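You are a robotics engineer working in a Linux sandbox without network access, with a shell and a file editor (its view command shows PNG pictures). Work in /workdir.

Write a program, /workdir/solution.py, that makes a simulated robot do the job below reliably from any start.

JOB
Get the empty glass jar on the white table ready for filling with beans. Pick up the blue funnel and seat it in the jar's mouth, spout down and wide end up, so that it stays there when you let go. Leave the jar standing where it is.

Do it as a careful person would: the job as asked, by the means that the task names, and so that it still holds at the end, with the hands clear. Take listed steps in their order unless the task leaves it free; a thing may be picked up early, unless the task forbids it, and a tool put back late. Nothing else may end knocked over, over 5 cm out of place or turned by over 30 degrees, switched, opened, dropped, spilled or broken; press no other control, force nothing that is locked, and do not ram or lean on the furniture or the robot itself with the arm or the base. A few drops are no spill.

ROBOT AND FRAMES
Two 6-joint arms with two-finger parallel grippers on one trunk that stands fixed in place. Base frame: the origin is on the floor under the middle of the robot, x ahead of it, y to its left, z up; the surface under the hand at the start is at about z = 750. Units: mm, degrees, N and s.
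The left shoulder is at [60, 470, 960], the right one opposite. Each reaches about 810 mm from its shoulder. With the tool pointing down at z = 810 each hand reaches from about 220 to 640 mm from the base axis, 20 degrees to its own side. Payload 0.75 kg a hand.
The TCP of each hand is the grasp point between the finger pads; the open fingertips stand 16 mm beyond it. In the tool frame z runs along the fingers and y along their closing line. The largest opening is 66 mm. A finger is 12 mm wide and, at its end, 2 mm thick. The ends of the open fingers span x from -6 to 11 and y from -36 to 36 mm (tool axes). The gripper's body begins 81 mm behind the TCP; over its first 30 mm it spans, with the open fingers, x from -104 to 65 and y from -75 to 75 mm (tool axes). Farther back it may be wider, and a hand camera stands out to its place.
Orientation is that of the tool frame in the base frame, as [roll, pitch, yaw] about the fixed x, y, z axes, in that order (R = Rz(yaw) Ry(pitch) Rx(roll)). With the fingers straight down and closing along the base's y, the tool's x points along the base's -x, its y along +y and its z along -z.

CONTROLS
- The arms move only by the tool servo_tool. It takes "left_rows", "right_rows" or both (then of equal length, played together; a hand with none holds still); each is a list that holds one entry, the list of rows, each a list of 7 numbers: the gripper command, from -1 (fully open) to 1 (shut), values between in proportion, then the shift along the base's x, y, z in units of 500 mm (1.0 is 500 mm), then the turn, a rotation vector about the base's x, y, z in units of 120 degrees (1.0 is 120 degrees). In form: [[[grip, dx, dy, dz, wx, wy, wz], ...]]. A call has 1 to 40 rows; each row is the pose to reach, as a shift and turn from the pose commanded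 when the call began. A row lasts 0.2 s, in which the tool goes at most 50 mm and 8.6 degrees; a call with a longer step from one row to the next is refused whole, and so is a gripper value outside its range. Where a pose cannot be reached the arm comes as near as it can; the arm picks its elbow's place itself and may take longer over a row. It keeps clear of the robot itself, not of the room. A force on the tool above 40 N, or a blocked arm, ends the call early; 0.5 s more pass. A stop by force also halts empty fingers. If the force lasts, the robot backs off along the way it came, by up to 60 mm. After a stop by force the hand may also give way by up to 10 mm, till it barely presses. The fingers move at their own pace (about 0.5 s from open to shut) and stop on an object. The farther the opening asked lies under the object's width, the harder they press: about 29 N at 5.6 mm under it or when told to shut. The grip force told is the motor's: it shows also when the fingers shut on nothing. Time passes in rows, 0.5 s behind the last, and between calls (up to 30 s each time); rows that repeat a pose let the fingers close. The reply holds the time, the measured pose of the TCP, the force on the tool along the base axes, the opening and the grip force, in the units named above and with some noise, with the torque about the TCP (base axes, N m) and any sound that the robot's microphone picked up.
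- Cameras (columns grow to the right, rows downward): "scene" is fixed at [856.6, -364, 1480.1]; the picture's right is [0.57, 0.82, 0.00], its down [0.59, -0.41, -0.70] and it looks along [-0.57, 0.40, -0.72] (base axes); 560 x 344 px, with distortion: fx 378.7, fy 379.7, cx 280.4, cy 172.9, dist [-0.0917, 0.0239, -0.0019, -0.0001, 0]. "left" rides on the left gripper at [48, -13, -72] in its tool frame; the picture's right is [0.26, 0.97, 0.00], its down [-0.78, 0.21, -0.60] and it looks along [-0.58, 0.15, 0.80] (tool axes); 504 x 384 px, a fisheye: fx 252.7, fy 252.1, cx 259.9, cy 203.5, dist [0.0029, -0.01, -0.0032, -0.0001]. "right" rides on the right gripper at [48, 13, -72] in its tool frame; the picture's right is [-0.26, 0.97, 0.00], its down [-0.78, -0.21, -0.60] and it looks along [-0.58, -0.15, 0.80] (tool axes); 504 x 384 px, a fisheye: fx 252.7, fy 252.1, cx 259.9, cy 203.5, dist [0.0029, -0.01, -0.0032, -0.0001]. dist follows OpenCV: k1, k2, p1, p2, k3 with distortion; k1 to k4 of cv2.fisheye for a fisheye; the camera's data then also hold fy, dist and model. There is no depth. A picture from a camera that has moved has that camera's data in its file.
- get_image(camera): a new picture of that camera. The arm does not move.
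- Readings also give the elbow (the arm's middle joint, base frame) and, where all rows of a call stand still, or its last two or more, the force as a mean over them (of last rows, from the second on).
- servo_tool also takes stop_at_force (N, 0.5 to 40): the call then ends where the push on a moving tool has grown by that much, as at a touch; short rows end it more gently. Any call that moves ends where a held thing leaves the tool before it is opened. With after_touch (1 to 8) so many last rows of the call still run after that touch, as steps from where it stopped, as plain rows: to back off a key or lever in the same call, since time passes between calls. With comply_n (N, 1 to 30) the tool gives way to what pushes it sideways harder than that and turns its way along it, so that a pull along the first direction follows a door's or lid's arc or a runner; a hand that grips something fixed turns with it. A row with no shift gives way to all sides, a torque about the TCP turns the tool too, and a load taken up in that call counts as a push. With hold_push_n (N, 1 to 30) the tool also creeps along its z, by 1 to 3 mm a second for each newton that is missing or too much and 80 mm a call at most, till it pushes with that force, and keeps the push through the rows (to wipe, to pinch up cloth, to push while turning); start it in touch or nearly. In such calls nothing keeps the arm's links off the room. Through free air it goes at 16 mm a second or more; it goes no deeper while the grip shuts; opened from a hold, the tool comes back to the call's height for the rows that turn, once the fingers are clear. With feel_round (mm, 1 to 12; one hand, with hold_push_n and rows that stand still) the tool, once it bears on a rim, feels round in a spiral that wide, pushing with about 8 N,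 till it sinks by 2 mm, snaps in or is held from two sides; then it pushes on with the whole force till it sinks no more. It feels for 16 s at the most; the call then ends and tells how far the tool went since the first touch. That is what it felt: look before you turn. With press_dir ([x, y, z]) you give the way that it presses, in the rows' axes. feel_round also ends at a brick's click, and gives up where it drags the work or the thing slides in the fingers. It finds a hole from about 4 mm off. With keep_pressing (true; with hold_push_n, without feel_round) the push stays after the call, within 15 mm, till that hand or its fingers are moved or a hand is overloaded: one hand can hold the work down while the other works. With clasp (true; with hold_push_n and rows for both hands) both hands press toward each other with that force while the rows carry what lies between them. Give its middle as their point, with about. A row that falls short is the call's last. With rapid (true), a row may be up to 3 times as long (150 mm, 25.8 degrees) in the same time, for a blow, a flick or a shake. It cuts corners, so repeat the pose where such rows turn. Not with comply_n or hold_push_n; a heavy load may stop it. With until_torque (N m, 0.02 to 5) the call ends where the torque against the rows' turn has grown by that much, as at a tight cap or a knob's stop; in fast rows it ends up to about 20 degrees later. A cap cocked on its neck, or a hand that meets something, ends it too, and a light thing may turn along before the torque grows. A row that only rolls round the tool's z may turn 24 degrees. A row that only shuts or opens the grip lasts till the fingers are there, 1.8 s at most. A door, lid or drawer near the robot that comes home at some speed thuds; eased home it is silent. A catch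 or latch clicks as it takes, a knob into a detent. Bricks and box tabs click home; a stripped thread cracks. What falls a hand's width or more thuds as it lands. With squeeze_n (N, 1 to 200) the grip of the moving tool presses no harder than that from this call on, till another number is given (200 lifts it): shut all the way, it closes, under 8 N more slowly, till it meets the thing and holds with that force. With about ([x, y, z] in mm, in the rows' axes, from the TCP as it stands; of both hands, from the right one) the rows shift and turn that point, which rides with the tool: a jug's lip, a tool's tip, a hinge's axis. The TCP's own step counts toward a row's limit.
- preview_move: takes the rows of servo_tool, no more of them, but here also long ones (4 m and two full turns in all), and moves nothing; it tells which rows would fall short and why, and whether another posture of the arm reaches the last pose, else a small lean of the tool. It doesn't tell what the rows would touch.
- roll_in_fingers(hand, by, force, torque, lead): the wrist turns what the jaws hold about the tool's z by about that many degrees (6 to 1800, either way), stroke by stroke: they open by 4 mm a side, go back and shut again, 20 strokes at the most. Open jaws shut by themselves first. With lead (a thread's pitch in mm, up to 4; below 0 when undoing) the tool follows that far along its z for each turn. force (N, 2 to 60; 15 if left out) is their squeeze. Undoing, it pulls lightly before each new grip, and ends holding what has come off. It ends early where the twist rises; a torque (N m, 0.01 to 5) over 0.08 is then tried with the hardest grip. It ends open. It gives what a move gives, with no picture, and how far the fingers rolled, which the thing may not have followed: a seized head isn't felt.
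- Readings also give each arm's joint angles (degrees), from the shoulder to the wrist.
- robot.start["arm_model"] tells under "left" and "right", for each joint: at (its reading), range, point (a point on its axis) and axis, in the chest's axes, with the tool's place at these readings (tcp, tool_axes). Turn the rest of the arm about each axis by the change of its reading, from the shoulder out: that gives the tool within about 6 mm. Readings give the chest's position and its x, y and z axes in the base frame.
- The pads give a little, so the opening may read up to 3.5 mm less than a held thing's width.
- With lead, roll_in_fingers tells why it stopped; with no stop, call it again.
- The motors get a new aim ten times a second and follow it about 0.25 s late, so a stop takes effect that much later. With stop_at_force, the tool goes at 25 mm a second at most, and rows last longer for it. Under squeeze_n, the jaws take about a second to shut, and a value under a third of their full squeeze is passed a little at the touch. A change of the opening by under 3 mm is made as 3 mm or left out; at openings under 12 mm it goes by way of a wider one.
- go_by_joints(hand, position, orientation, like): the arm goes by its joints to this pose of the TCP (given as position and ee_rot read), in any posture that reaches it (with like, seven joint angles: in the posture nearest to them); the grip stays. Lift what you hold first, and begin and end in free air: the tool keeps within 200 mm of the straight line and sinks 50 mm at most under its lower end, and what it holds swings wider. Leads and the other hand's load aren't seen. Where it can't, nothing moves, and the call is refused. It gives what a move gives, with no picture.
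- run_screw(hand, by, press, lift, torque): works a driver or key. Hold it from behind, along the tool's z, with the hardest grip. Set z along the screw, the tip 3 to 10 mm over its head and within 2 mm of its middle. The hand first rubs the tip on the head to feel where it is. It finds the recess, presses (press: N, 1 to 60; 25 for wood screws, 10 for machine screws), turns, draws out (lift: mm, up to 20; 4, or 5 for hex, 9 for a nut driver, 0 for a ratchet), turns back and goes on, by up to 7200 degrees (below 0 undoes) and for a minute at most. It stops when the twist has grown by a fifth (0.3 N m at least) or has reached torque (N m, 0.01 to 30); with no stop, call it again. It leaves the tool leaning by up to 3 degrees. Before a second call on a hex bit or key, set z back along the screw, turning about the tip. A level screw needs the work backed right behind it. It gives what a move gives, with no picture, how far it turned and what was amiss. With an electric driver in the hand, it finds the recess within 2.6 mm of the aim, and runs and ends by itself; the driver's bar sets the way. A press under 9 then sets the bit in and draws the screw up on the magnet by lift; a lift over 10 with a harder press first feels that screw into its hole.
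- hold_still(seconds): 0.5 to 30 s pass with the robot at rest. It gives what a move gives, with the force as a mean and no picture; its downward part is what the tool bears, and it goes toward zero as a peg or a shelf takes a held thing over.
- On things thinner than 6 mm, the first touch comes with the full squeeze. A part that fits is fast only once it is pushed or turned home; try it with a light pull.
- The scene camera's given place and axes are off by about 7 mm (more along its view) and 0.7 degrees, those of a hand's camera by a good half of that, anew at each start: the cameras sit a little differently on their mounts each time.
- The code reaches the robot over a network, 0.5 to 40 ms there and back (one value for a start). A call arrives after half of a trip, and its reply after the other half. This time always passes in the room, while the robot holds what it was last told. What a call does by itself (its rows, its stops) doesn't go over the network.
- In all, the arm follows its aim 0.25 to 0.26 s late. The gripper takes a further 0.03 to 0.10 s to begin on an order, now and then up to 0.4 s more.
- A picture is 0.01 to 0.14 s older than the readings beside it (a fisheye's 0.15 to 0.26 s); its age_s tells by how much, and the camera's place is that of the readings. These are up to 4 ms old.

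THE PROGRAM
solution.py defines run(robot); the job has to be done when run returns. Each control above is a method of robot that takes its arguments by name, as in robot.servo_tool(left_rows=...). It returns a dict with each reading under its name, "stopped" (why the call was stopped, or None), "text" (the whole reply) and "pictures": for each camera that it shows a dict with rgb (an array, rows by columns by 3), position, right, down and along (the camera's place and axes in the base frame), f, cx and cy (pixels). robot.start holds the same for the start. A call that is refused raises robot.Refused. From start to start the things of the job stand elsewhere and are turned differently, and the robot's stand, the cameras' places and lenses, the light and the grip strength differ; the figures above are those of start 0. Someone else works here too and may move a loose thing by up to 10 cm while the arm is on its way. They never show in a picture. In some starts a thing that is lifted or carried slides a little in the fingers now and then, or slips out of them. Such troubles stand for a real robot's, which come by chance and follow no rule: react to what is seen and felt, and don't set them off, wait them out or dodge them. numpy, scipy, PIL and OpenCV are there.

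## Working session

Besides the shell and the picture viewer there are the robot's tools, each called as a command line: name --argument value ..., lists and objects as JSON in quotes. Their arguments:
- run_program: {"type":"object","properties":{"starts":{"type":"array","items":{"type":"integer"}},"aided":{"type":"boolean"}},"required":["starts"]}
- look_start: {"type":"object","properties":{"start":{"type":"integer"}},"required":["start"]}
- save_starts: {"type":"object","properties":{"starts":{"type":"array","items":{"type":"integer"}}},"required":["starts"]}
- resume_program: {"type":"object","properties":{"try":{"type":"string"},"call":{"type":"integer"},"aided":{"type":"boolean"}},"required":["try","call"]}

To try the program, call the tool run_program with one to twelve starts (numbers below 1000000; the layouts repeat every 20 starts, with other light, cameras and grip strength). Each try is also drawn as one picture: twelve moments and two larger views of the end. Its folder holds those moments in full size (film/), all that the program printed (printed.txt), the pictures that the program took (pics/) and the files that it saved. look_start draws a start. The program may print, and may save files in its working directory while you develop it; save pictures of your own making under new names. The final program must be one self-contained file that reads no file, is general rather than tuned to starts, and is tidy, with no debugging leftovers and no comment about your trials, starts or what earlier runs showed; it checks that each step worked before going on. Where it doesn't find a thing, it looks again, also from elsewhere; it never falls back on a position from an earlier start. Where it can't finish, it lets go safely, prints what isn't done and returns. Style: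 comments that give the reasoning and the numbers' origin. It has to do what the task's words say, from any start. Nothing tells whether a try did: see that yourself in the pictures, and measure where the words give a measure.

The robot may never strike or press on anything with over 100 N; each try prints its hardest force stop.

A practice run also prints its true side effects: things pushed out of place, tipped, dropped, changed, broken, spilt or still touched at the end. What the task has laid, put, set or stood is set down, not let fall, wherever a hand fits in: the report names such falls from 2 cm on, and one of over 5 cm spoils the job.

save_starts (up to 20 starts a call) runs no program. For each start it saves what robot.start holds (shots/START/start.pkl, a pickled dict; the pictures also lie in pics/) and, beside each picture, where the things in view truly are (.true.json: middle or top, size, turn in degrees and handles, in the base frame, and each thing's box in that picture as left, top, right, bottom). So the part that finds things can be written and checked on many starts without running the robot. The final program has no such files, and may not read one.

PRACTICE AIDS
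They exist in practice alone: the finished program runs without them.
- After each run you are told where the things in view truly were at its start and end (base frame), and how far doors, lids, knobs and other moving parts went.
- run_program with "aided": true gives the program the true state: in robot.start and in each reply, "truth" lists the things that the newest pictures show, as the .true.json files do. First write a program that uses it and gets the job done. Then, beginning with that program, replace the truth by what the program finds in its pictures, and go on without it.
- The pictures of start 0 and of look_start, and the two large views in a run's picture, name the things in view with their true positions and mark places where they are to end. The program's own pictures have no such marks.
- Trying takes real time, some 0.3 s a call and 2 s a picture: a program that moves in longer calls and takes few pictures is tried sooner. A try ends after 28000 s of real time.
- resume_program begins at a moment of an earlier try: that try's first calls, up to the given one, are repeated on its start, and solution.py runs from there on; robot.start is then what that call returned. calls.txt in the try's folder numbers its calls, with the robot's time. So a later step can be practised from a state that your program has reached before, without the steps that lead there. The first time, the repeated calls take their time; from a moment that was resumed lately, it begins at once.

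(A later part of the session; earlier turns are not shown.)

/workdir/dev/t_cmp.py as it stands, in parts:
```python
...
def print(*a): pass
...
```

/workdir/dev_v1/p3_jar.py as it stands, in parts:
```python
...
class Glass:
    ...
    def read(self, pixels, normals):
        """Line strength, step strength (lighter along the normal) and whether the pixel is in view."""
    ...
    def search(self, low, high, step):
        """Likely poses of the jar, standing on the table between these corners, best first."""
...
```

```bash
cd /workdir/dev; grep -v -E "^  readings|^   put|mount" ../runs/018_start106/debug.txt | awk '/sight jar/{c++} c>=1' | head -60 | cut -c1-190
```

```text
[31] sight jar | J [ 485.3 -138.3  859.8] ax [2.  2.4]
  play right t 90.8 n 5 miss [-2.   0.8 -1.6] w 3.0 F [-15.5, -13.4, -5.0] q [38 37 62 -4 75 74] 
[32] hold match 0.89 w 3.0 slid [ 0.1 -0.1  0.1] [-0.  -0.1  0.3] | F [ 486.5 -133.7  956.1] ax [1.9 2.3] tilt 3 yaw -30
[32] jar h 70.0 found 0.42 seen 0.31 moved [ 2.9 -1.9 -1.4] error 0.8 5.0 69.7 | J [ 488.  -140.4  856.5] ax [1.2 2. ]
  play right t 92.5 n 4 miss [-1.4  0.7  0.5] w 3.0 F [3.1, 3.5, 6.4] q [38 39 67 -4 67 74] 
[33] hold match 0.91 w 3.0 slid [-0.1  0.  -0.1] [-0.1 -0.   0. ] | F [ 488.6 -136.2  916.8] ax [1.3 2.1] tilt 2 yaw -30
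[33] jar h 30 found 0.53 seen 0.29 moved [-3.3 -0.3 -1.4] error 1.3 2.5 31.8 | J [ 485.5 -139.3  855.1] ax [0.  1.8]
  play right t 93.8 n 2 miss [ 1.  -0.2  0.4] w 3.0 F [4.3, 2.4, 7.3] q [38 39 71 -5 62 75] 
[34] hold match 0.90 w 3.0 slid [0.1 0.  0.1] [ 0.1  0.1 -0. ] | F [ 486.5 -137.5  895.4] ax [-0.1  1.8] tilt 2 yaw -30
[34] jar h 10 found 0.48 seen 0.26 moved [-1.7  0.4 -0.3] error 0.8 2.9 10.7 | J [ 483.8 -138.2  854.7] ax [-0.8  1.6]
  play right t 95.0 n 1 miss [0.4 0.8 1.4] w 3.2 F [14.5, 11.4, 2.1] q [39 39 74 -5 59 76] 
[35] hold match 0.89 w 3.2 slid [ 0.9 -0.6 -1.8] [-2.6 -1.1 -0.9] | F [ 482.1 -136.1  889.5] ax [-3.4 -0.1] tilt 3 yaw -29
[35] jar h 1.5 found 0.39 seen 0.19 moved [ 3.1 -3.  -2.4] error 2.3 5.4 7.5 | J [ 486.7 -140.9  852.3] ax [-1.8  1.5]
  play right t 96.1 n 1 miss [-1.6  1.8  5. ] w 3.2 F [-16.1, -9.9, 3.8] q [39 39 72 -5 61 77] 
  play right t 97.0 n 1 miss [-0.6  1.8  4.3] w 3.4 F [-16.8, -7.6, 9.5] q [39 40 72 -6 61 77] 
  play right t 98.0 n 1 miss [0.8 1.8 3.6] w 3.6 F [-14.4, -6.7, 10.8] q [38 40 71 -5 62 77] 
  play right t 98.9 n 1 miss [0.8 1.4 2.7] w 3.8 F [-5.6, 2.6, 15.4] q [38 40 72 -6 61 77] 
[36] hold match 0.89 w 3.8 slid [ 1.4 -0.7 -2.6] [-3.5 -0.9 -1.7] | F [ 484.4 -138.3  889. ] ax [-5.  -1.1] tilt 5 yaw -28
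[36] jar h 1.5 found 0.59 seen 0.15 moved [ 1.9 -1.7  0.1] error 3.7 4.8 7.1 | J [ 488.5 -142.6  852.2] ax [-2.2  1.4]
  play right t 100.0 n 1 miss [-0.5  2.8  0.6] w 5.0 F [-15.0, -5.4, 12.0] q [38 42 68 -5 66 78] 
  play right t 101.0 n 1 miss [-0.1  2.2  0.4] w 5.0 F [-10.9, -1.7, 12.2] q [38 43 67 -6 66 78] 
  play right t 101.9 n 1 miss [ 1.3 -4.2  0.2] w 5.4 F [7.1, 11.2, 17.1] q [38 43 68 -6 67 78] 
  play right t 102.8 n 1 miss [ 1.4 -4.1 -0.1] w 5.5 F [-0.7, 3.2, 16.5] q [38 42 68 -6 67 78] 
[37] hold match 0.92 w 5.5 slid [-0.3 -1.8 -5.8] [-7.6 -0.3  0.1] | F [ 487.2 -147.3  888.9] ax [-7.  -3.9] tilt 8 yaw -30
[37] jar h 1.5 found 0.56 seen 0.11 moved [ 1.2 -7.1  0.8] error 7.7 4.4 6.4 | J [ 489.6 -149.6  852.9] ax [-1.8  1.8]
  play right t 104.4 n 2 miss [ -1.6  -4.2 -12.4] w 35.8 F [-0.4, 0.6, 6.7] q [38 44 68 -6 66 78] 
  play right t 106.1 n 5 miss [ -0.8  -3.6 -11.6] w 35.5 F [-1.6, -1.8, -8.6] q [38 40 63 -6 76 78] 
  play right t 107.1 n 1 miss [1.  1.5 1.6] w 35.5 F [2.2, 1.3, -6.2] q [38 39 62 -6 76 77] 
[38] seated match 0.91 error 12.5 6.8 6.6 | F [ 490.5 -150.7  888.8] ax [-9.8 -7.7] tilt 13 yaw -31
Looking again: the funnel does not sit well
  play right t 108.5 n 2 miss [0.1 0.5 1. ] w 66.0 F [-0.4, -1.0, -7.0] q [38 39 61 -6 77 77] 
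  find jar [ 497.6 -139.5  862. ] [0. 0.] 0.35
[39] survey | F [ 498.5 -140.9  891.3] ax [ -5.7 -11.7] tilt 13 yaw -35 | J [ 497.6 -139.5  862. ] ax [0. 0.]
  options [('left', 'direct', inf), ('right', 'direct', 2.32), ('right', 'stand', 3.26)]
  options [('left', 'direct', inf), ('right', 'direct', 2.32), ('right', 'stand', 3.26)]
  play right t 115.0 n 6 miss [ 2.3  1.7 -2.3] w 66.0 F [-13.3, -17.6, -5.3] q [ 50  40  53 -24  71  64] 
  find jar None None 0.32
[42] first look | F [ 496.  -146.8  895.3] ax [-10.5  -9.1] tilt 14 yaw -31
  options [('left', 'direct', inf), ('right', 'direct', 1.65), ('right', 'stand', 2.59)]
  play right t 119.1 n 2 miss [0.4 1.4 0.9] w 36.0 F [-15.1, -18.5, -6.5] q [ 50  40  53 -24  71  64] 
  play right t 120.6 n 3 miss [-2.5 -0.4 -3.5] w 36.0 F [14.2, 18.4, 3.0] q [ 49  38  61 -21  65  52] 
[44] close in 80 match 0.72 moved [4.2 0.7] | F [ 492.5 -144.4  895. ] ax [-10.6  -8.4] tilt 14 yaw -31
  play right t 122.1 n 3 miss [-0.2 -2.1  4.7] w 36.0 F [2.8, 4.4, 6.9] q [ 49  40  63 -23  61  53] 
  play right t 123.1 n 1 miss [ 1.1 -1.9 -0.7] w 36.0 F [-13.6, -16.6, -3.2] q [ 49  41  63 -23  61  54] 
[45] close in 42 match 0.69 moved [2.8 0.9] | F [ 490.5 -142.6  894.1] ax [-10.6  -7.9] tilt 13 yaw -30
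  play right t 124.1 n 1 miss [ 0.6  0.1 -0.1] w 36.0 F [-13.0, -17.1, -3.5] q [ 49  41  62 -24  61  54] 
[46] close in 42 match 0.77 moved [1.  0.5] | F [ 490.6 -143.   895. ] ax [-10.2  -8.2] tilt 13 yaw -30
  play right t 125.8 n 4 miss [ 0.8 -0.  -1.9] w 36.0 F [-1.2, -0.3, 3.2] q [ 48  45  64 -24  55  54] 
[47] close in 0 match 0.80 moved [3.3 0.6] | F [ 488.  -143.1  892.9] ax [-9.8 -8.5] tilt 13 yaw -30
  play right t 126.9 n 1 miss [ 0.8 -0.9 -3. ] w 36.0 F [9.2, 9.1, -4.1] q [ 48  45  64 -23  56  54] 
  play right t 127.8 n 1 miss [-0.6  0.2 -1.7] w 36.0 F [16.2, 17.6, -1.4] q [ 48  45  64 -23  56  54] 
[48] close in 0 match 0.29 moved [ 3.3 10.7] | F [ 490.8 -144.9  892.6] ax [-15.2  -0.5] tilt 15 yaw -28
  play right t 129.1 n 2 miss [-0.2 -0.1  0.1] w 36.0 F [14.8, 17.5, -2.3] q [ 48  45  64 -23  56  54] 
  play right t 131.4 n 8 miss [-0.6  4.8  4.4] w 36.0 F [-2.1, -3.3, -8.7] q [ 52  37  56 -22  72  51] 
Looking again: the funnel is not where it was a moment ago
  play right t 132.8 n 2 miss [-0.   0.3  3.3] w 66.0 F [-2.6, -2.9, -8.5] q [ 52  37  56 -21  72  51] 
  find jar [ 497.5 -139.6  862. ] [0. 0.] 0.35
[49] survey | F [ 497.3 -140.9  890.2] ax [-7.2 -9.8] tilt 12 yaw -30 | J [ 497.5 -139.6  862. ] ax [0. 0.]
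  options [('left', 'direct', inf), ('right', 'direct', 2.59), ('right', 'stand', 3.88)]
  options [('left', 'direct', inf), ('right', 'direct', 2.59), ('right', 'stand', 3.88)]
```

```bash
cd /workdir/dev; python show.py 018_start106:31,32,33,34,35,36,37,38,42,47,48,49; grep -v -E "^  readings|^   put|mount" ../runs/018_start106/debug.txt | awk '/sight jar/{c++} c>=2' | head -40 | cut -c1-190
```

```text
[60] sight jar | J [ 487.2 -151.8  856. ] ax [-3.6  2.5]
  play right t 171.1 n 10 miss [-0.3 -1.3  5.3] w 3.2 F [15.7, 10.9, 0.1] q [ 38  28  75   5  60 118] 
[61] hold match 0.93 w 3.2 slid [-0.1 -0.  -0. ] [ 0.   0.3 -0.1] | F [ 481.  -149.3  969.4] ax [-4.1  2.4] tilt 5 yaw 70
[61] jar h 70.0 found 0.63 seen 0.13 moved [ 1.9  0.  -0.2] error 0.5 2.5 75.8 | J [ 489.5 -152.   863.8] ax [-3.6  2.5]
  play right t 172.8 n 4 miss [-0.6 -1.7  1.4] w 3.2 F [4.4, 2.3, 6.2] q [ 38  31  80   6  53 117] 
[62] hold match 0.91 w 3.2 slid [ 0.1  0.1 -0.1] [ 0.1  0.  -0. ] | F [ 482.4 -149.3  925.1] ax [-3.6  2.4] tilt 4 yaw 70
[62] jar h 30 found 0.54 seen 0.13 moved [ 0.3  0.8 -0. ] error 0.3 2.8 31.5 | J [ 486.9 -149.2  863.6] ax [-3.4  2.4]
  play right t 174.1 n 2 miss [-0.7  1.2 -1.3] w 3.2 F [1.5, 0.2, 6.3] q [ 38  33  81   6  50 116] 
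[63] hold match 0.91 w 3.2 slid [-0.1 -0.1 -0. ] [0.  0.1 0. ] | F [ 482.4 -145.2  902.2] ax [-3.3  2.4] tilt 4 yaw 70
[63] jar h 10 found 0.49 seen 0.12 moved [1.2 3.5 0.1] error 0.2 3.0 8.5 | J [ 486.9 -144.8  863.8] ax [-3.3  2.3]
  play right t 175.2 n 1 miss [-1.3  0.8 -0.1] w 3.2 F [-14.2, -11.6, -2.3] q [ 38  34  80   6  51 116] 
[64] hold match 0.92 w 3.2 slid [-0.1  0.  -0. ] [-0.  0.  0.] | F [ 483.3 -142.2  903.5] ax [-3.3  2.3] tilt 4 yaw 70
[64] jar h 10 found 0.50 seen 0.12 moved [0.5 0.5 0. ] error 0.1 1.9 10.0 | J [ 487.5 -144.4  863.8] ax [-3.3  2.2]
  play right t 176.3 n 1 miss [-0.2  1.4  1.4] w 3.2 F [2.8, 2.7, 6.8] q [ 38  35  80   6  49 117] 
  play right t 177.3 n 1 miss [-0.1 -0.7 -0.7] w 3.2 F [0.8, 0.6, 5.8] q [ 38  34  81   6  49 117] 
[65] hold match 0.89 w 3.2 slid [ 0.1  0.  -0.2] [-0.4  0.1 -0.1] | F [ 485.1 -143.5  894.7] ax [-3.8  2. ] tilt 4 yaw 70
[65] jar h 1.5 found 0.46 seen 0.14 moved [-0.4  0.4 -0. ] error 0.8 1.1 1.1 | J [ 486.6 -143.6  863.6] ax [-3.   2.1]
  play right t 178.8 n 2 miss [-0.3  0.1 -0.6] w 36.2 F [2.0, 0.9, 5.1] q [ 38  35  81   7  49 116] 
  play right t 180.5 n 5 miss [-0.2 -0.8 -3.3] w 36.2 F [-1.1, -2.3, -9.5] q [ 38  28  79   6  57 118] 
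[66] seated match 0.90 error 6.5 6.2 -4.9 | F [ 487.4 -150.8  888.8] ax [-5.8 -3.7] tilt 7 yaw 70
  play right t 181.6 n 1 miss [0.2 0.8 0.5] w 36.2 F [-0.9, -2.4, -8.9] q [ 38  28  77   5  59 118] 
  play right t 185.0 n 13 miss [ 2.9  2.9 13.7] w 36.2 F [12.6, -0.2, 6.6] q [-1 -7 95  3 96 -1] 
[67] last look | F [ 496.4 -140.4  885.8] ax [-0.4 -2.3] tilt 2 yaw 69 | J [ 487.2 -151.8  856. ] ax [-3.6  2.5]
The funnel sits in the jar's mouth.
```

View /workdir/v/z.png

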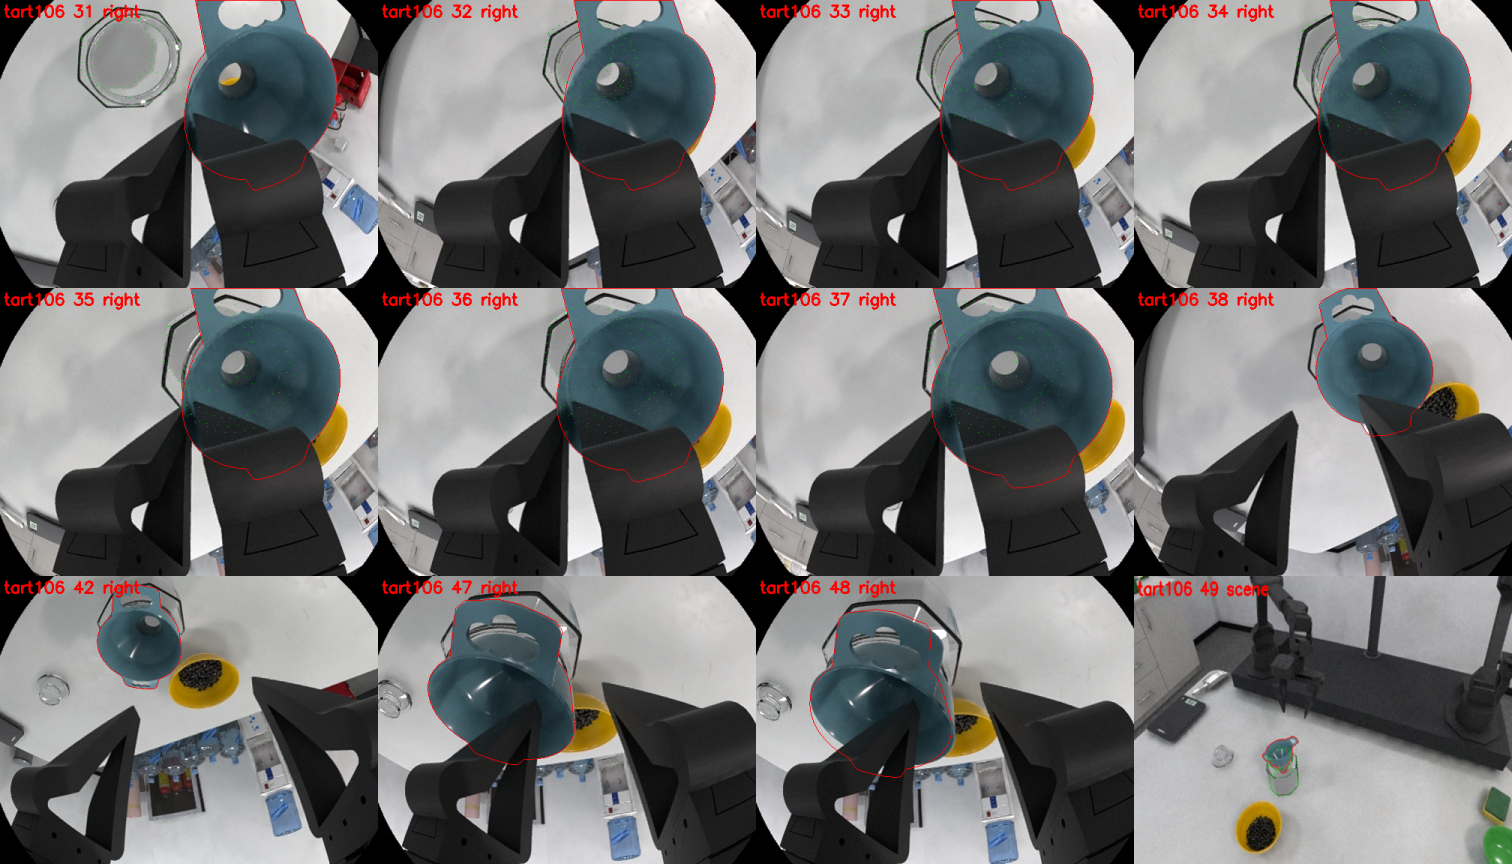

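```bash
cd /workdir/dev; python - <<'E'
import json,glob
f=sorted(glob.glob('/workdir/shots/6/**/*scene*.true.json',recursive=True))[0]
print(open(f).read()[:900])
E
for r in ../runs/018_*; do echo $r; grep -E "sight jar|jar h" $r/debug.txt | cut -c1-130 | sed 's/found//;s/seen//' ; done | head -90
```

```text
{"time_s": 0.0, "things": [{"name": "funnel", "centre": [563.0, 96.0, 786.0], "size": [121.0, 87.0, 72.0], "yaw": -66.0, "tilt": 0, "foot_top_z": [750.0, 822.0], "box": [323, 202, 369, 254]}, {"name": "glass jar", "centre": [478.0, -139.0, 806.0], "size": [110.0, 110.0, 112.0], "yaw": -177.0, "tilt": 0, "foot_top_z": [750.0, 862.0], "box": [188, 223, 249, 296]}, {"name": "glass stopper", "centre": [502.0, -413.0, 772.0], "size": [83.0, 83.0, 44.0], "yaw": -90.0, "tilt": 0, "foot_top_z": [750.0, 794.0], "box": [71, 332, 116, 350]}]}
../runs/018_start104
[11] sight jar | J [392.5 -54.6 867.9] ax [-0.1  4.2]
[12] jar h 70.0  0.48  0.62 moved [-1.7 -0.7 -1.8] error 0.2 1.9 70.8 | J [390.8 -56.6 866.9] ax [0.1 4.2]
[13] jar h 30  0.46  0.53 moved [1.5 0.2 0.2] error 0.3 2.3 30.8 | J [392.4 -53.4 866.9] ax [0.3 4.2]
[14] jar h 10  0.45  0.44 moved [0.9 0.6 0.6] error 0.4 0.6 8.1 | J [393.4 -51.3 867.5] ax [0.5 4.3]
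[15] jar h 1.5  0.45  0.45 moved [ 0.  -0.2  0.8] error 0.1 1.1 6.1 | J [393.5 -51.  868.4] ax [0.6 4.4]
[16] jar h 1.5  0.35  0.35 moved [-0.2 -0.3  0. ] error 0.8 1.5 1.2 | J [393.4 -50.9 868.4] ax [0.4 4.6]
../runs/018_start105
[20] sight jar | J [462.7  18.3 862.2] ax [ 0.9 -1.7]
[21] jar h 70.0  0.49  0.51 moved [-2.5 -0.6 -1.9] error 1.1 2.3 72.8 | J [460.1  18.  858.2] ax [ 0.9 -1.3]
[22] jar h 30  0.54  0.45 moved [0.3 0.1 1.2] error 0.4 1.7 26.6 | J [461.   17.2 859.3] ax [ 0.8 -1.1]
[23] jar h 10  0.52  0.38 moved [0.1 0.1 1.6] error 0.5 0.7 8.3 | J [461.4  16.9 861. ] ax [ 0.5 -1. ]
[24] jar h 1.5  0.51  0.35 moved [-0.4  0.2  0.7] error 0.3 0.2 2.2 | J [461.1  16.9 861.7] ax [ 0.3 -0.9]
../runs/018_start106
[31] sight jar | J [ 485.3 -138.3  859.8] ax [2.  2.4]
[32] jar h 70.0  0.42  0.31 moved [ 2.9 -1.9 -1.4] error 0.8 5.0 69.7 | J [ 488.  -140.4  856.5] ax [1.2 2. ]
[33] jar h 30  0.53  0.29 moved [-3.3 -0.3 -1.4] error 1.3 2.5 31.8 | J [ 485.5 -139.3  855.1] ax [0.  1.8]
[34] jar h 10  0.48  0.26 moved [-1.7  0.4 -0.3] error 0.8 2.9 10.7 | J [ 483.8 -138.2  854.7] ax [-0.8  1.6]
[35] jar h 1.5  0.39  0.19 moved [ 3.1 -3.  -2.4] error 2.3 5.4 7.5 | J [ 486.7 -140.9  852.3] ax [-1.8  1.5]
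[36] jar h 1.5  0.59  0.15 moved [ 1.9 -1.7  0.1] error 3.7 4.8 7.1 | J [ 488.5 -142.6  852.2] ax [-2.2  1.4]
[37] jar h 1.5  0.56  0.11 moved [ 1.2 -7.1  0.8] error 7.7 4.4 6.4 | J [ 489.6 -149.6  852.9] ax [-1.8  1.8]
[60] sight jar | J [ 487.2 -151.8  856. ] ax [-3.6  2.5]
[61] jar h 70.0  0.63  0.13 moved [ 1.9  0.  -0.2] error 0.5 2.5 75.8 | J [ 489.5 -152.   863.8] ax [-3.6  2.5]
[62] jar h 30  0.54  0.13 moved [ 0.3  0.8 -0. ] error 0.3 2.8 31.5 | J [ 486.9 -149.2  863.6] ax [-3.4  2.4]
[63] jar h 10  0.49  0.12 moved [1.2 3.5 0.1] error 0.2 3.0 8.5 | J [ 486.9 -144.8  863.8] ax [-3.3  2.3]
[64] jar h 10  0.50  0.12 moved [0.5 0.5 0. ] error 0.1 1.9 10.0 | J [ 487.5 -144.4  863.8] ax [-3.3  2.2]
[65] jar h 1.5  0.46  0.14 moved [-0.4  0.4 -0. ] error 0.8 1.1 1.1 | J [ 486.6 -143.6  863.6] ax [-3.   2.1]
../runs/018_start107
[40] sight jar | J [560.8 -60.6 863.2] ax [ 1.7 -1.8]
[41] jar h 70.0  0.52  0.75 moved [-1.5  1.9  1.4] error 0.7 2.4 69.8 | J [558.9 -58.3 863.3] ax [ 2.1 -1.9]
[42] jar h 30  0.44  0.60 moved [-0.2 -0.9  0.9] error 0.3 1.6 29.0 | J [560.1 -60.4 864. ] ax [ 2.  -1.8]
[43] jar h 10  0.39  0.54 moved [ 0.  -0.4 -0.2] error 0.3 1.2 10.4 | J [560.8 -61.5 863.8] ax [ 2.1 -1.8]
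[44] jar h 1.5  0.37  0.47 moved [-0.  -0.3 -1.5] error 2.6 1.2 1.0 | J [561.1 -62.1 862.4] ax [ 2.4 -2. ]
../runs/018_start108
[11] sight jar | J [456.8 104.5 857.1] ax [-4.8 -2.8]
[12] jar h 70.0  0.44  0.62 moved [-1.7 -2.3  0.7] error 0.8 3.2 68.7 | J [455.  102.2 864.5] ax [-4.8 -2.7]
[13] jar h 30  0.48  0.47 moved [-1.6  1.8  0.1] error 0.1 1.5 30.0 | J [450.2 102.2 864.7] ax [-4.7 -2.4]
[14] jar h 10  0.49  0.39 moved [-0.2  0.4  0.7] error 0.5 1.0 8.7 | J [448.3 101.7 865.4] ax [-5.  -2.5]
[15] jar h 1.5  0.46  0.38 moved [ 0.3 -0.2  0.9] error 0.1 0.9 0.8 | J [447.9 101.3 866.2] ax [-5.2 -2.6]
../runs/018_start109
[10] sight jar | J [ 342.4 -230.   861.5] ax [ 1.7 -1.4]
[11] jar h 70.0  0.54  0.43 moved [-0.9  1.8 -0.1] error 0.7 2.2 72.4 | J [ 341.5 -228.2  860.9] ax [ 2.3 -1.4]
[12] jar h 30  0.60  0.32 moved [0.5 0.1 0.1] error 0.8 1.8 29.2 | J [ 343.7 -229.2  860.9] ax [ 2.7 -1.3]
[13] jar h 10  0.60  0.29 moved [ 0.3 -0.5 -0.7] error 0.5 0.7 10.7 | J [ 344.8 -230.1  860.2] ax [ 3.3 -1.1]
[14] jar h 1.5  0.59  0.28 moved [ 0.2  0.3 -0.3] error 1.0 1.6 2.2 | J [ 345.6 -230.   859.9] ax [ 3.7 -1. ]
../runs/018_start110
[13] sight jar | J [ 442.2 -178.5  857.8] ax [-0.7  3.9]
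[14] jar h 70.0  0.44  0.57 moved [1.4 3.3 1.3] error 0.8 3.7 67.5 | J [ 443.6 -174.9  859.8] ax [-0.4  3.9]
[15] jar h 30  0.45  0.49 moved [-1.4  0.3  0.1] error 0.4 1.2 30.8 | J [ 442.  -172.1  860. ] ax [-0.2  3.9]
[16] jar h 10  0.45  0.42 moved [-1.2 -0.4 -0.6] error 0.3 1.4 11.4 | J [ 440.7 -171.1  859.4] ax [-0.2  4. ]
[17] jar h 1.5  0.46  0.38 moved [-0.3  0.2  0.4] error 0.4 1.5 1.8 | J [ 440.4 -170.2  859.8] ax [-0.5  4.1]
../runs/018_start111
[11] sight jar | J [ 362.4 -166.3  867.3] ax [ 1.5 -2.9]
[12] jar h 70.0  0.53  0.73 moved [-3.1 -5.1  1.1] error 0.3 4.9 67.9 | J [ 359.3 -171.3  865. ] ax [ 1.7 -2.4]
[13] jar h 30  0.46  0.58 moved [ 1.  -1.7 -0.1] error 0.4 3.0 31.4 | J [ 361.5 -174.6  865. ] ax [ 1.7 -2.1]
[14] jar h 10  0.41  0.56 moved [ 0.1 -0.9 -0.7] error 0.6 0.5 11.1 | J [ 362.3 -176.3  864.4] ax [ 1.6 -1.9]
[15] jar h 1.5  0.41  0.52 moved [0.  0.4 0.1] error 0.4 0.0 1.7 | J [ 362.6 -176.2  864.4] ax [ 1.6 -1.8]
../runs/018_start112
[10] sight jar | J [390.6  55.9 865.4] ax [1.4 2. ]
[11] jar h 70.0  0.51  0.47 moved [3.5 0.7 0.5] error 0.2 4.1 68.5 | J [393.9  56.3 867.2] ax [1.9 2.3]
[12] jar h 30  0.52  0.38 moved [-0.4 -0.5 -1.4] error 0.5 0.5 30.6 | J [394.8  57.4 865.9] ax [1.9 2.6]
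[13] jar h 10  0.48  0.34 moved [ 0.2 -0.2 -0.6] error 0.3 1.0 11.0 | J [395.7  58.1 865.2] ax [1.7 2.8]
[14] jar h 1.5  0.45  0.31 moved [-0.4 -0.1 -0.3] error 0.4 1.1 1.7 | J [395.6  58.4 864.9] ax [1.5 3.1]
../runs/018_start113
[10] sight jar | J [410.6 -51.5 857. ] ax [ 0.7 -2.4]
[11] jar h 70.0  0.46  0.51 moved [-5.1 -3.7  1.1] error 1.1 9.2 54.0 | J [405.5 -54.8 857.8] ax [ 1.2 -2.3]
[12] jar h 70.0  0.48  0.48 moved [ 0.6 -1.1  0.5] error 1.4 11.0 53.3 | J [405.8 -55.3 858.6] ax [ 1.6 -2.3]
[13] jar h 70.0  0.47  0.58 moved [ 0.5  0.4 -0.7] error 0.6 8.6 71.8 | J [405.9 -54.3 858.5] ax [ 1.7 -2.2]
[14] jar h 30  0.49  0.52 moved [ 0.4  0.6 -0.3] error 0.2 1.0 30.4 | J [407.4 -55.3 858.6] ax [ 1.8 -2.3]
[15] jar h 10  0.48  0.45 moved [-0.3  0.8 -0.5] error 0.1 0.7 12.0 | J [407.8 -55.3 858.1] ax [ 1.9 -2.3]
[16] jar h 1.5  0.45  0.45 moved [-0.2  0.9  0.3] error 0.6 2.2 6.2 | J [407.9 -54.8 858.4] ax [ 1.9 -2.3]
[17] jar h 1.5  0.30  0.34 moved [-0.5 -0.2 -1.4] error 0.5 2.2 0.6 | J [407.5 -55.2 856.9] ax [ 1.9 -2.2]
../runs/018_start114
[30] sight jar | J [ 332.5 -215.7  860.4] ax [ 1.8 -0.3]
[31] jar h 70.0  0.55  0.66 moved [ 0.8 -2.4 -0.2] error 1.4 3.2 72.8 | J [ 333.3 -218.1  858.4] ax [ 1.9 -0.7]
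[32] jar h 30  0.57  0.51 moved [1.5 0.2 1.2] error 0.7 3.2 29.4 | J [ 336.3 -218.4  859.7] ax [ 1.7 -1. ]
[33] jar h 10  0.57  0.46 moved [0.2 0.  1.2] error 0.4 1.6 7.4 | J [ 337.1 -218.7  861. ] ax [ 1.9 -1.5]
[34] jar h 1.5  0.52  0.43 moved [ 0.5 -0.6  1.1] error 0.1 1.2 1.2 | J [ 337.7 -219.4  862.1] ax [ 1.9 -1.7]
../runs/018_start115
[10] sight jar | J [ 278.6 -179.2  858.3] ax [-1.7  0.4]
[11] jar h 70.0  0.50  0.46 moved [-4.6 -3.8  2. ] error 0.4 4.8 68.2 | J [ 273.8 -183.   858.1] ax [-2.   0.4]
[12] jar h 30  0.56  0.35 moved [0.3 0.7 0.7] error 1.1 2.7 28.4 | J [ 272.7 -182.1  858.9] ax [-1.6  1.1]
[13] jar h 10  0.43  0.32 moved [ 1.7 -0.6 -0.6] error 0.6 1.4 9.8 | J [ 273.9 -182.4  858.3] ax [-1.8  0.7]
[14] jar h 1.5  0.53  0.32 moved [ 0.5 -1.  -0.7] error 0.6 1.1 3.2 | J [ 274.2 -183.2  857.6] ax [-2.3  0.8]
```

```bash
cd /workdir/dev; grep -v -E "^  readings|^   put|mount" ../runs/018_start113/debug.txt | tail -48 | cut -c1-150
```

```text
[10] hold match 0.89 w 2.8 slid [ 0.  -0.4 -0.1] [0.2 0.  0.1] | F [418.7 -60.5 960.6] ax [-12.2  12.3] tilt 18 yaw -130
  find jar [410.6 -51.5 857. ] [ 0.7 -2.4] 0.5
[10] sight jar | J [410.6 -51.5 857. ] ax [ 0.7 -2.4]
  play left t 35.2 n 4 miss [1.3 0.9 0. ] w 2.8 F [-7.0, 10.8, -0.8] q [-56  68   4  -2 103  77] 
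  play left t 36.2 n 1 miss [-1.5 -0.  -3. ] w 2.8 F [-7.9, 11.5, -1.9] q [-56  68   6  -2 103  76] 
  play left t 37.1 n 1 miss [ -0.1   0.8 -12.1] w 2.8 F [-4.0, 3.0, -4.7] q [-56  69   6  -3 103  77] 
  play left t 37.8 n 2 miss [ -0.2   0.7 -11.6] w 2.8 F [-3.5, 5.9, -5.1] q [-56  69   5  -3 103  77] 
[11] hold match 0.89 w 2.8 slid [-0.2  0.2  0. ] [-0.   0.2 -0.4] | F [407.9 -49.5 942. ] ax [ 1.3 -3.4] tilt 4 yaw -130
[11] jar h 70.0 found 0.46 seen 0.51 moved [-5.1 -3.7  1.1] error 1.1 9.2 54.0 | J [405.5 -54.8 857.8] ax [ 1.2 -2.3]
  play left t 39.2 n 2 miss [ 0.4  0.2 14.7] w 2.8 F [-3.5, 5.1, -0.8] q [-56  69   0  -4 106  77] 
  play left t 40.4 n 2 miss [ -0.3   1.3 -21.1] w 2.8 F [3.9, -3.9, -2.5] q [-56  70   5  -3 103  77] 
  play left t 41.5 n 3 miss [ 0.6 -1.2  3.9] w 2.8 F [1.3, -0.6, -7.5] q [-56  70   0  -3 105  76] 
  play left t 42.6 n 1 miss [ -0.9   2.3 -12. ] w 2.8 F [-0.1, -0.5, -6.1] q [-56  68   7  -3 103  77] 
[12] hold match 0.90 w 2.8 slid [0.1 0.3 0.1] [-0. -0.  0.] | F [402.7 -49.9 942.4] ax [ 1.9 -3.6] tilt 4 yaw -130
[12] jar h 70.0 found 0.48 seen 0.48 moved [ 0.6 -1.1  0.5] error 1.4 11.0 53.3 | J [405.8 -55.3 858.6] ax [ 1.6 -2.3]
  play left t 43.9 n 2 miss [ 1.8 -0.2 19.4] w 2.8 F [-0.8, -0.4, -4.8] q [-56  67   3  -4 104  77] 
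  play left t 45.0 n 2 miss [-0.7  1.2  4.3] w 2.8 F [2.7, -3.6, 3.7] q [-56  68   4  -4 105  77] 
  play left t 46.0 n 1 miss [-0.8  0.1 -1.1] w 2.8 F [-6.7, 10.1, -3.2] q [-56  68   4  -4 104  77] 
  play left t 47.1 n 1 miss [1.6 0.9 4.3] w 2.8 F [-6.0, 8.2, 0.0] q [-56  68   4  -4 104  77] 
[13] hold match 0.91 w 2.8 slid [-0.  -0.1  0.1] [-0.  -0.1  0.1] | F [404.9 -50.2 960.6] ax [ 1.2 -1.8] tilt 2 yaw -130
[13] jar h 70.0 found 0.47 seen 0.58 moved [ 0.5  0.4 -0.7] error 0.6 8.6 71.8 | J [405.9 -54.3 858.5] ax [ 1.7 -2.2]
  play left t 48.8 n 4 miss [-0.   0.2 -3.8] w 2.8 F [3.8, -5.0, 3.8] q [-56  70  10  -4  98  77] 
  play left t 49.7 n 1 miss [-0.1  0.1 -5.3] w 2.8 F [2.8, -4.4, -4.9] q [-56  70   9  -4  98  77] 
  play left t 50.6 n 1 miss [ 0.3  0.6 -3.6] w 2.8 F [16.3, -21.3, -0.6] q [-56  70  10  -3  98  77] 
  play left t 51.5 n 1 miss [-0.3 -0.4  0. ] w 2.8 F [5.1, -6.9, -4.8] q [-56  69  11  -4  97  77] 
[14] hold match 0.91 w 2.8 slid [ 0.2 -0.  -0.1] [ 0.2  0.1 -0.1] | F [408.6 -58.5 919. ] ax [ 1.7 -2.3] tilt 3 yaw -130
[14] jar h 30 found 0.49 seen 0.52 moved [ 0.4  0.6 -0.3] error 0.2 1.0 30.4 | J [407.4 -55.3 858.6] ax [ 1.8 -2.3]
  play left t 52.9 n 2 miss [-0.9  0.7  1.1] w 2.8 F [21.1, -31.8, 2.3] q [-56  66  20  -4  90  77] 
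[15] hold match 0.90 w 2.8 slid [-0.2 -0.  -0.2] [ 0.1 -0.3  0.1] | F [408.4 -57.  900. ] ax [ 1.8 -2.2] tilt 3 yaw -130
[15] jar h 10 found 0.48 seen 0.45 moved [-0.3  0.8 -0.5] error 0.1 0.7 12.0 | J [407.8 -55.3 858.1] ax [ 1.9 -2.3]
  play left t 54.2 n 1 miss [-1.   2.1 -3. ] w 2.8 F [-3.1, 3.9, -2.7] q [-56  65  24  -4  88  78] 
  play left t 55.1 n 1 miss [ 0.4 -1.9 11.3] w 2.8 F [-16.0, 25.2, -5.7] q [-56  65  21  -4  89  78] 
  play left t 56.0 n 1 miss [-1.   1.1 -2. ] w 2.8 F [4.8, -8.2, 5.3] q [-56  65  24  -4  88  77] 
  play left t 57.0 n 1 miss [ 0.9 -0.9  4.5] w 2.8 F [-18.7, 27.6, -4.9] q [-56  66  21  -3  89  78] 
[16] hold match 0.89 w 2.8 slid [-0. -0. -0.] [-0.   0.2 -0.1] | F [410.2 -57.9 894.5] ax [ 1.4 -2. ] tilt 2 yaw -130
[16] jar h 1.5 found 0.45 seen 0.45 moved [-0.2  0.9  0.3] error 0.6 2.2 6.2 | J [407.9 -54.8 858.4] ax [ 1.9 -2.3]
  play left t 58.1 n 1 miss [ 0.2 -0.5  2.1] w 2.8 F [11.6, -17.3, 4.0] q [-56  66  22  -4  89  78] 
  play left t 59.0 n 1 miss [ 0.1  0.7 -3.1] w 2.8 F [17.0, -24.0, 3.1] q [-56  66  23  -4  88  78] 
  play left t 59.9 n 1 miss [ 0.8 -1.1  2.5] w 2.8 F [-7.7, 12.2, -7.1] q [-56  66  22  -4  89  77] 
  play left t 60.9 n 1 miss [-0.3  0.6 -3.7] w 2.8 F [17.2, -27.1, 3.9] q [-56  66  23  -4  88  78] 
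[17] hold match 0.84 w 2.8 slid [-0.1 -1.4 -1.8] [0.1 0.2 0.5] | F [407.6 -54.7 887.5] ax [ 2.  -2.7] tilt 3 yaw -131
[17] jar h 1.5 found 0.30 seen 0.34 moved [-0.5 -0.2 -1.4] error 0.5 2.2 0.6 | J [407.5 -55.2 856.9] ax [ 1.9 -2.2]
  play left t 62.4 n 2 miss [ 0.1 -0.   0.3] w 35.8 F [5.0, -7.3, -1.9] q [-56  66  23  -4  88  78] 
  play left t 63.9 n 4 miss [ 0.2  0.2 -2. ] w 35.8 F [4.1, -7.0, 4.2] q [-56  68   7  -4 101  77] 
[18] seated match 0.89 error 1.8 4.7 -1.6 | F [405.6 -53.5 885.4] ax [ 1.7 -4. ] tilt 4 yaw -129
  play left t 68.8 n 20 miss [-0.4 -0.6 10.2] w 35.8 F [11.2, -0.4, 7.1] q [ -1 -10  98   1  92  -1] 
[19] last look | F [393.2 -36.2 884.6] ax [  1.4 -13. ] tilt 13 yaw -128 | J [410.6 -51.5 857. ] ax [ 0.7 -2.4]
The funnel sits in the jar's mouth.
```

```bash
cd /workdir/dev; for r in ../runs/018_* ../runs/007_* ../runs/006_*; do [ -f $r/debug.txt ] && python - $r <<'E'
import sys,re
t=open(sys.argv[1]+'/debug.txt').read().split('\n'); out=[]; q=None
for l in t:
    m=re.search(r'play (\w+).* q \[(.*?)\]',l)
    if m: q=(m[1][0],list(map(int,m[2].split())))
    if re.search(r'jar h 70|close in 80|close in 0',l): out.append(('J' if 'jar h' in l else 'F')+q[0]+str(q[1][2]))
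s=re.findall(r'survey .*J \[(.*?)\]',open(sys.argv[1]+'/debug.txt').read()); h=re.findall(r'sight jar . J \[(.*?)\]',open(sys.argv[1]+'/debug.txt').read())
import numpy as np
d=np.array(h[0].split(),float)-np.array(s[0].split(),float) if s and h else None
print(sys.argv[1][8:],' '.join(out),None if d is None else d.round())
E
done
```

```text
018_start104 Fl92 Fl99 Fl98 Jl36 [  0. -13.   6.]
018_start105 Fl87 Fl129 Fl126 Jl41 [ 4. 25.  0.]
018_start106 Fl62 Fl60 Fl60 Fr74 Fr75 Fr75 Jr62 Fr61 Fr64 Fr64 Fr56 Fr60 Fr61 Jr75 [ -5. -11.  -2.]
018_start107 Fl66 Fl82 Fl82 Fl82 Fr81 Fr79 Fr79 Jr25 [3. 7. 1.]
018_start108 Fl92 Fl98 Fl99 Jl46 [ 8.  6. -5.]
018_start109 Fr63 Fr62 Jr104 [-14.   7.  -0.]
018_start110 Fr98 Fr98 Fr98 Jr77 [ 3. -9. -4.]
018_start111 Fr57 Fr54 Fr54 Jr99 [ 6. 27.  5.]
018_start112 Fl74 Fl73 Jl66 [  3. -16.   3.]
018_start113 Fl92 Fl92 Jl5 Jl7 Jl4 [ 16. -14.  -5.]
018_start114 Fl71 Fl72 Fr67 Fr67 Jr103 [-4.  2. -2.]
018_start115 Fr65 Fr67 Jr100 [22.  3. -4.]
```

```bash
cd /workdir/dev; python - <<'E'
import glob,re
for d in sorted(glob.glob('/workdir/runs/01[0-8]*/debug.txt')):
    seq=[]
    for l in open(d):
        m=re.search(r'put: lowest (\S+) rise (\S+) behind (\S+)',l)
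        if m: seq.append(f'{m[2]}/{m[3]}'); low=m[1]
        elif seq and 'hold' not in l and not ('play' in l and ' n 1 ' in l): print(d.split('/')[-2],low,' '.join(seq)); seq=[]
E
```

```text
011_start13 754.3 -0.2/1.0 -0.1/-0.6 1.6/1.0 5.4/-0.3
012_start14 743.7 -0.2/0.5 -0.4/-0.9 -0.3/-0.9 -0.3/0.4 -0.3/-0.7 -0.0/1.1 1.1/2.2 6.6/-0.4
013_start16 743.0 -0.0/0.5 0.0/-0.1 -0.0/-0.6 -0.1/0.1 0.1/0.2 0.1/-0.9 0.2/1.4 0.2/-0.3 1.2/1.8 1.2/4.6
013_start16 748.2 0.1/-0.4 0.3/-1.5 0.1/1.4 0.2/-2.3 0.3/2.3 0.2/-0.5 0.3/1.9 1.3/3.7
013_start16 738.3 0.0/-1.5 0.0/-0.9 0.1/-1.3 0.2/-1.1 0.1/-0.2 0.2/-0.2 0.2/0.7 0.4/-0.6 0.5/-1.6 0.5/1.2 0.6/2.0 0.8/4.7
013_start16 738.6 0.2/-0.7 0.3/0.7 0.7/-0.1 0.6/-1.3 0.9/-2.6 1.0/2.2 0.9/0.1 1.1/0.2 1.6/-0.2 4.1/-0.1
013_start17 745.6 -0.1/-0.2 -0.3/-0.6 -0.3/-0.9 -0.1/-0.5 -0.2/-0.3 -0.5/-0.4 -0.1/1.0 0.6/3.3 1.0/5.9
013_start17 751.5 -0.2/0.9 -0.2/0.5 -0.3/-1.0 -0.5/0.5 3.4/-0.4
013_start19 761.0 0.0/1.3 0.0/1.6 9.3/1.3
013_start19 745.7 0.0/-1.2 0.1/-0.3 0.6/-0.8 0.9/-0.8 1.0/-0.4 0.9/0.0 0.6/0.4 0.3/2.2 0.7/4.8
013_start20 748.3 0.0/0.0 0.2/0.3 -0.0/-1.2 0.2/0.3 0.5/-0.9 0.6/1.2 1.3/2.0 1.4/4.8
013_start20 748.5 -0.1/-0.2 -0.1/0.6 -0.0/-2.1 0.0/1.5 -0.2/-0.7 -0.1/0.6 -0.7/1.8 -0.4/5.1 0.2/7.0
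013_start20 748.6 0.7/-0.1 0.0/3.5 -1.7/0.3 -1.6/0.8 -0.9/-0.8 -0.7/0.5 3.0/-0.6
013_start22 749.9 -0.1/0.7 -0.1/0.4 0.4/-0.3 0.5/-1.3 0.4/0.1 0.7/1.9 1.6/4.1
013_start22 747.9 0.0/0.3 -0.1/-1.1 -0.2/-0.1 -0.1/-0.6 0.0/0.3 -0.0/1.1 0.3/3.0 1.2/4.9
013_start22 766.0 2.7/-0.6
015_start20 752.9 0.6/-0.7 0.4/-0.2 0.4/-0.5 0.1/0.1 1.5/0.7 3.2/0.8
018_start106 751.9 -0.0/0.4 0.1/1.5 0.3/-1.0 0.3/-0.1 0.6/2.7 1.3/4.3
018_start107 745.3 0.1/0.1 -0.5/-0.6 -0.6/0.3 -0.6/-1.8 -0.6/1.3 -0.5/-0.2 -0.6/0.5 0.5/2.0 0.7/4.6
018_start114 748.0 0.2/-0.5 0.4/-0.7 0.1/1.4 0.4/0.8 0.3/0.1 0.5/-0.9 0.2/1.7 1.5/3.5
```

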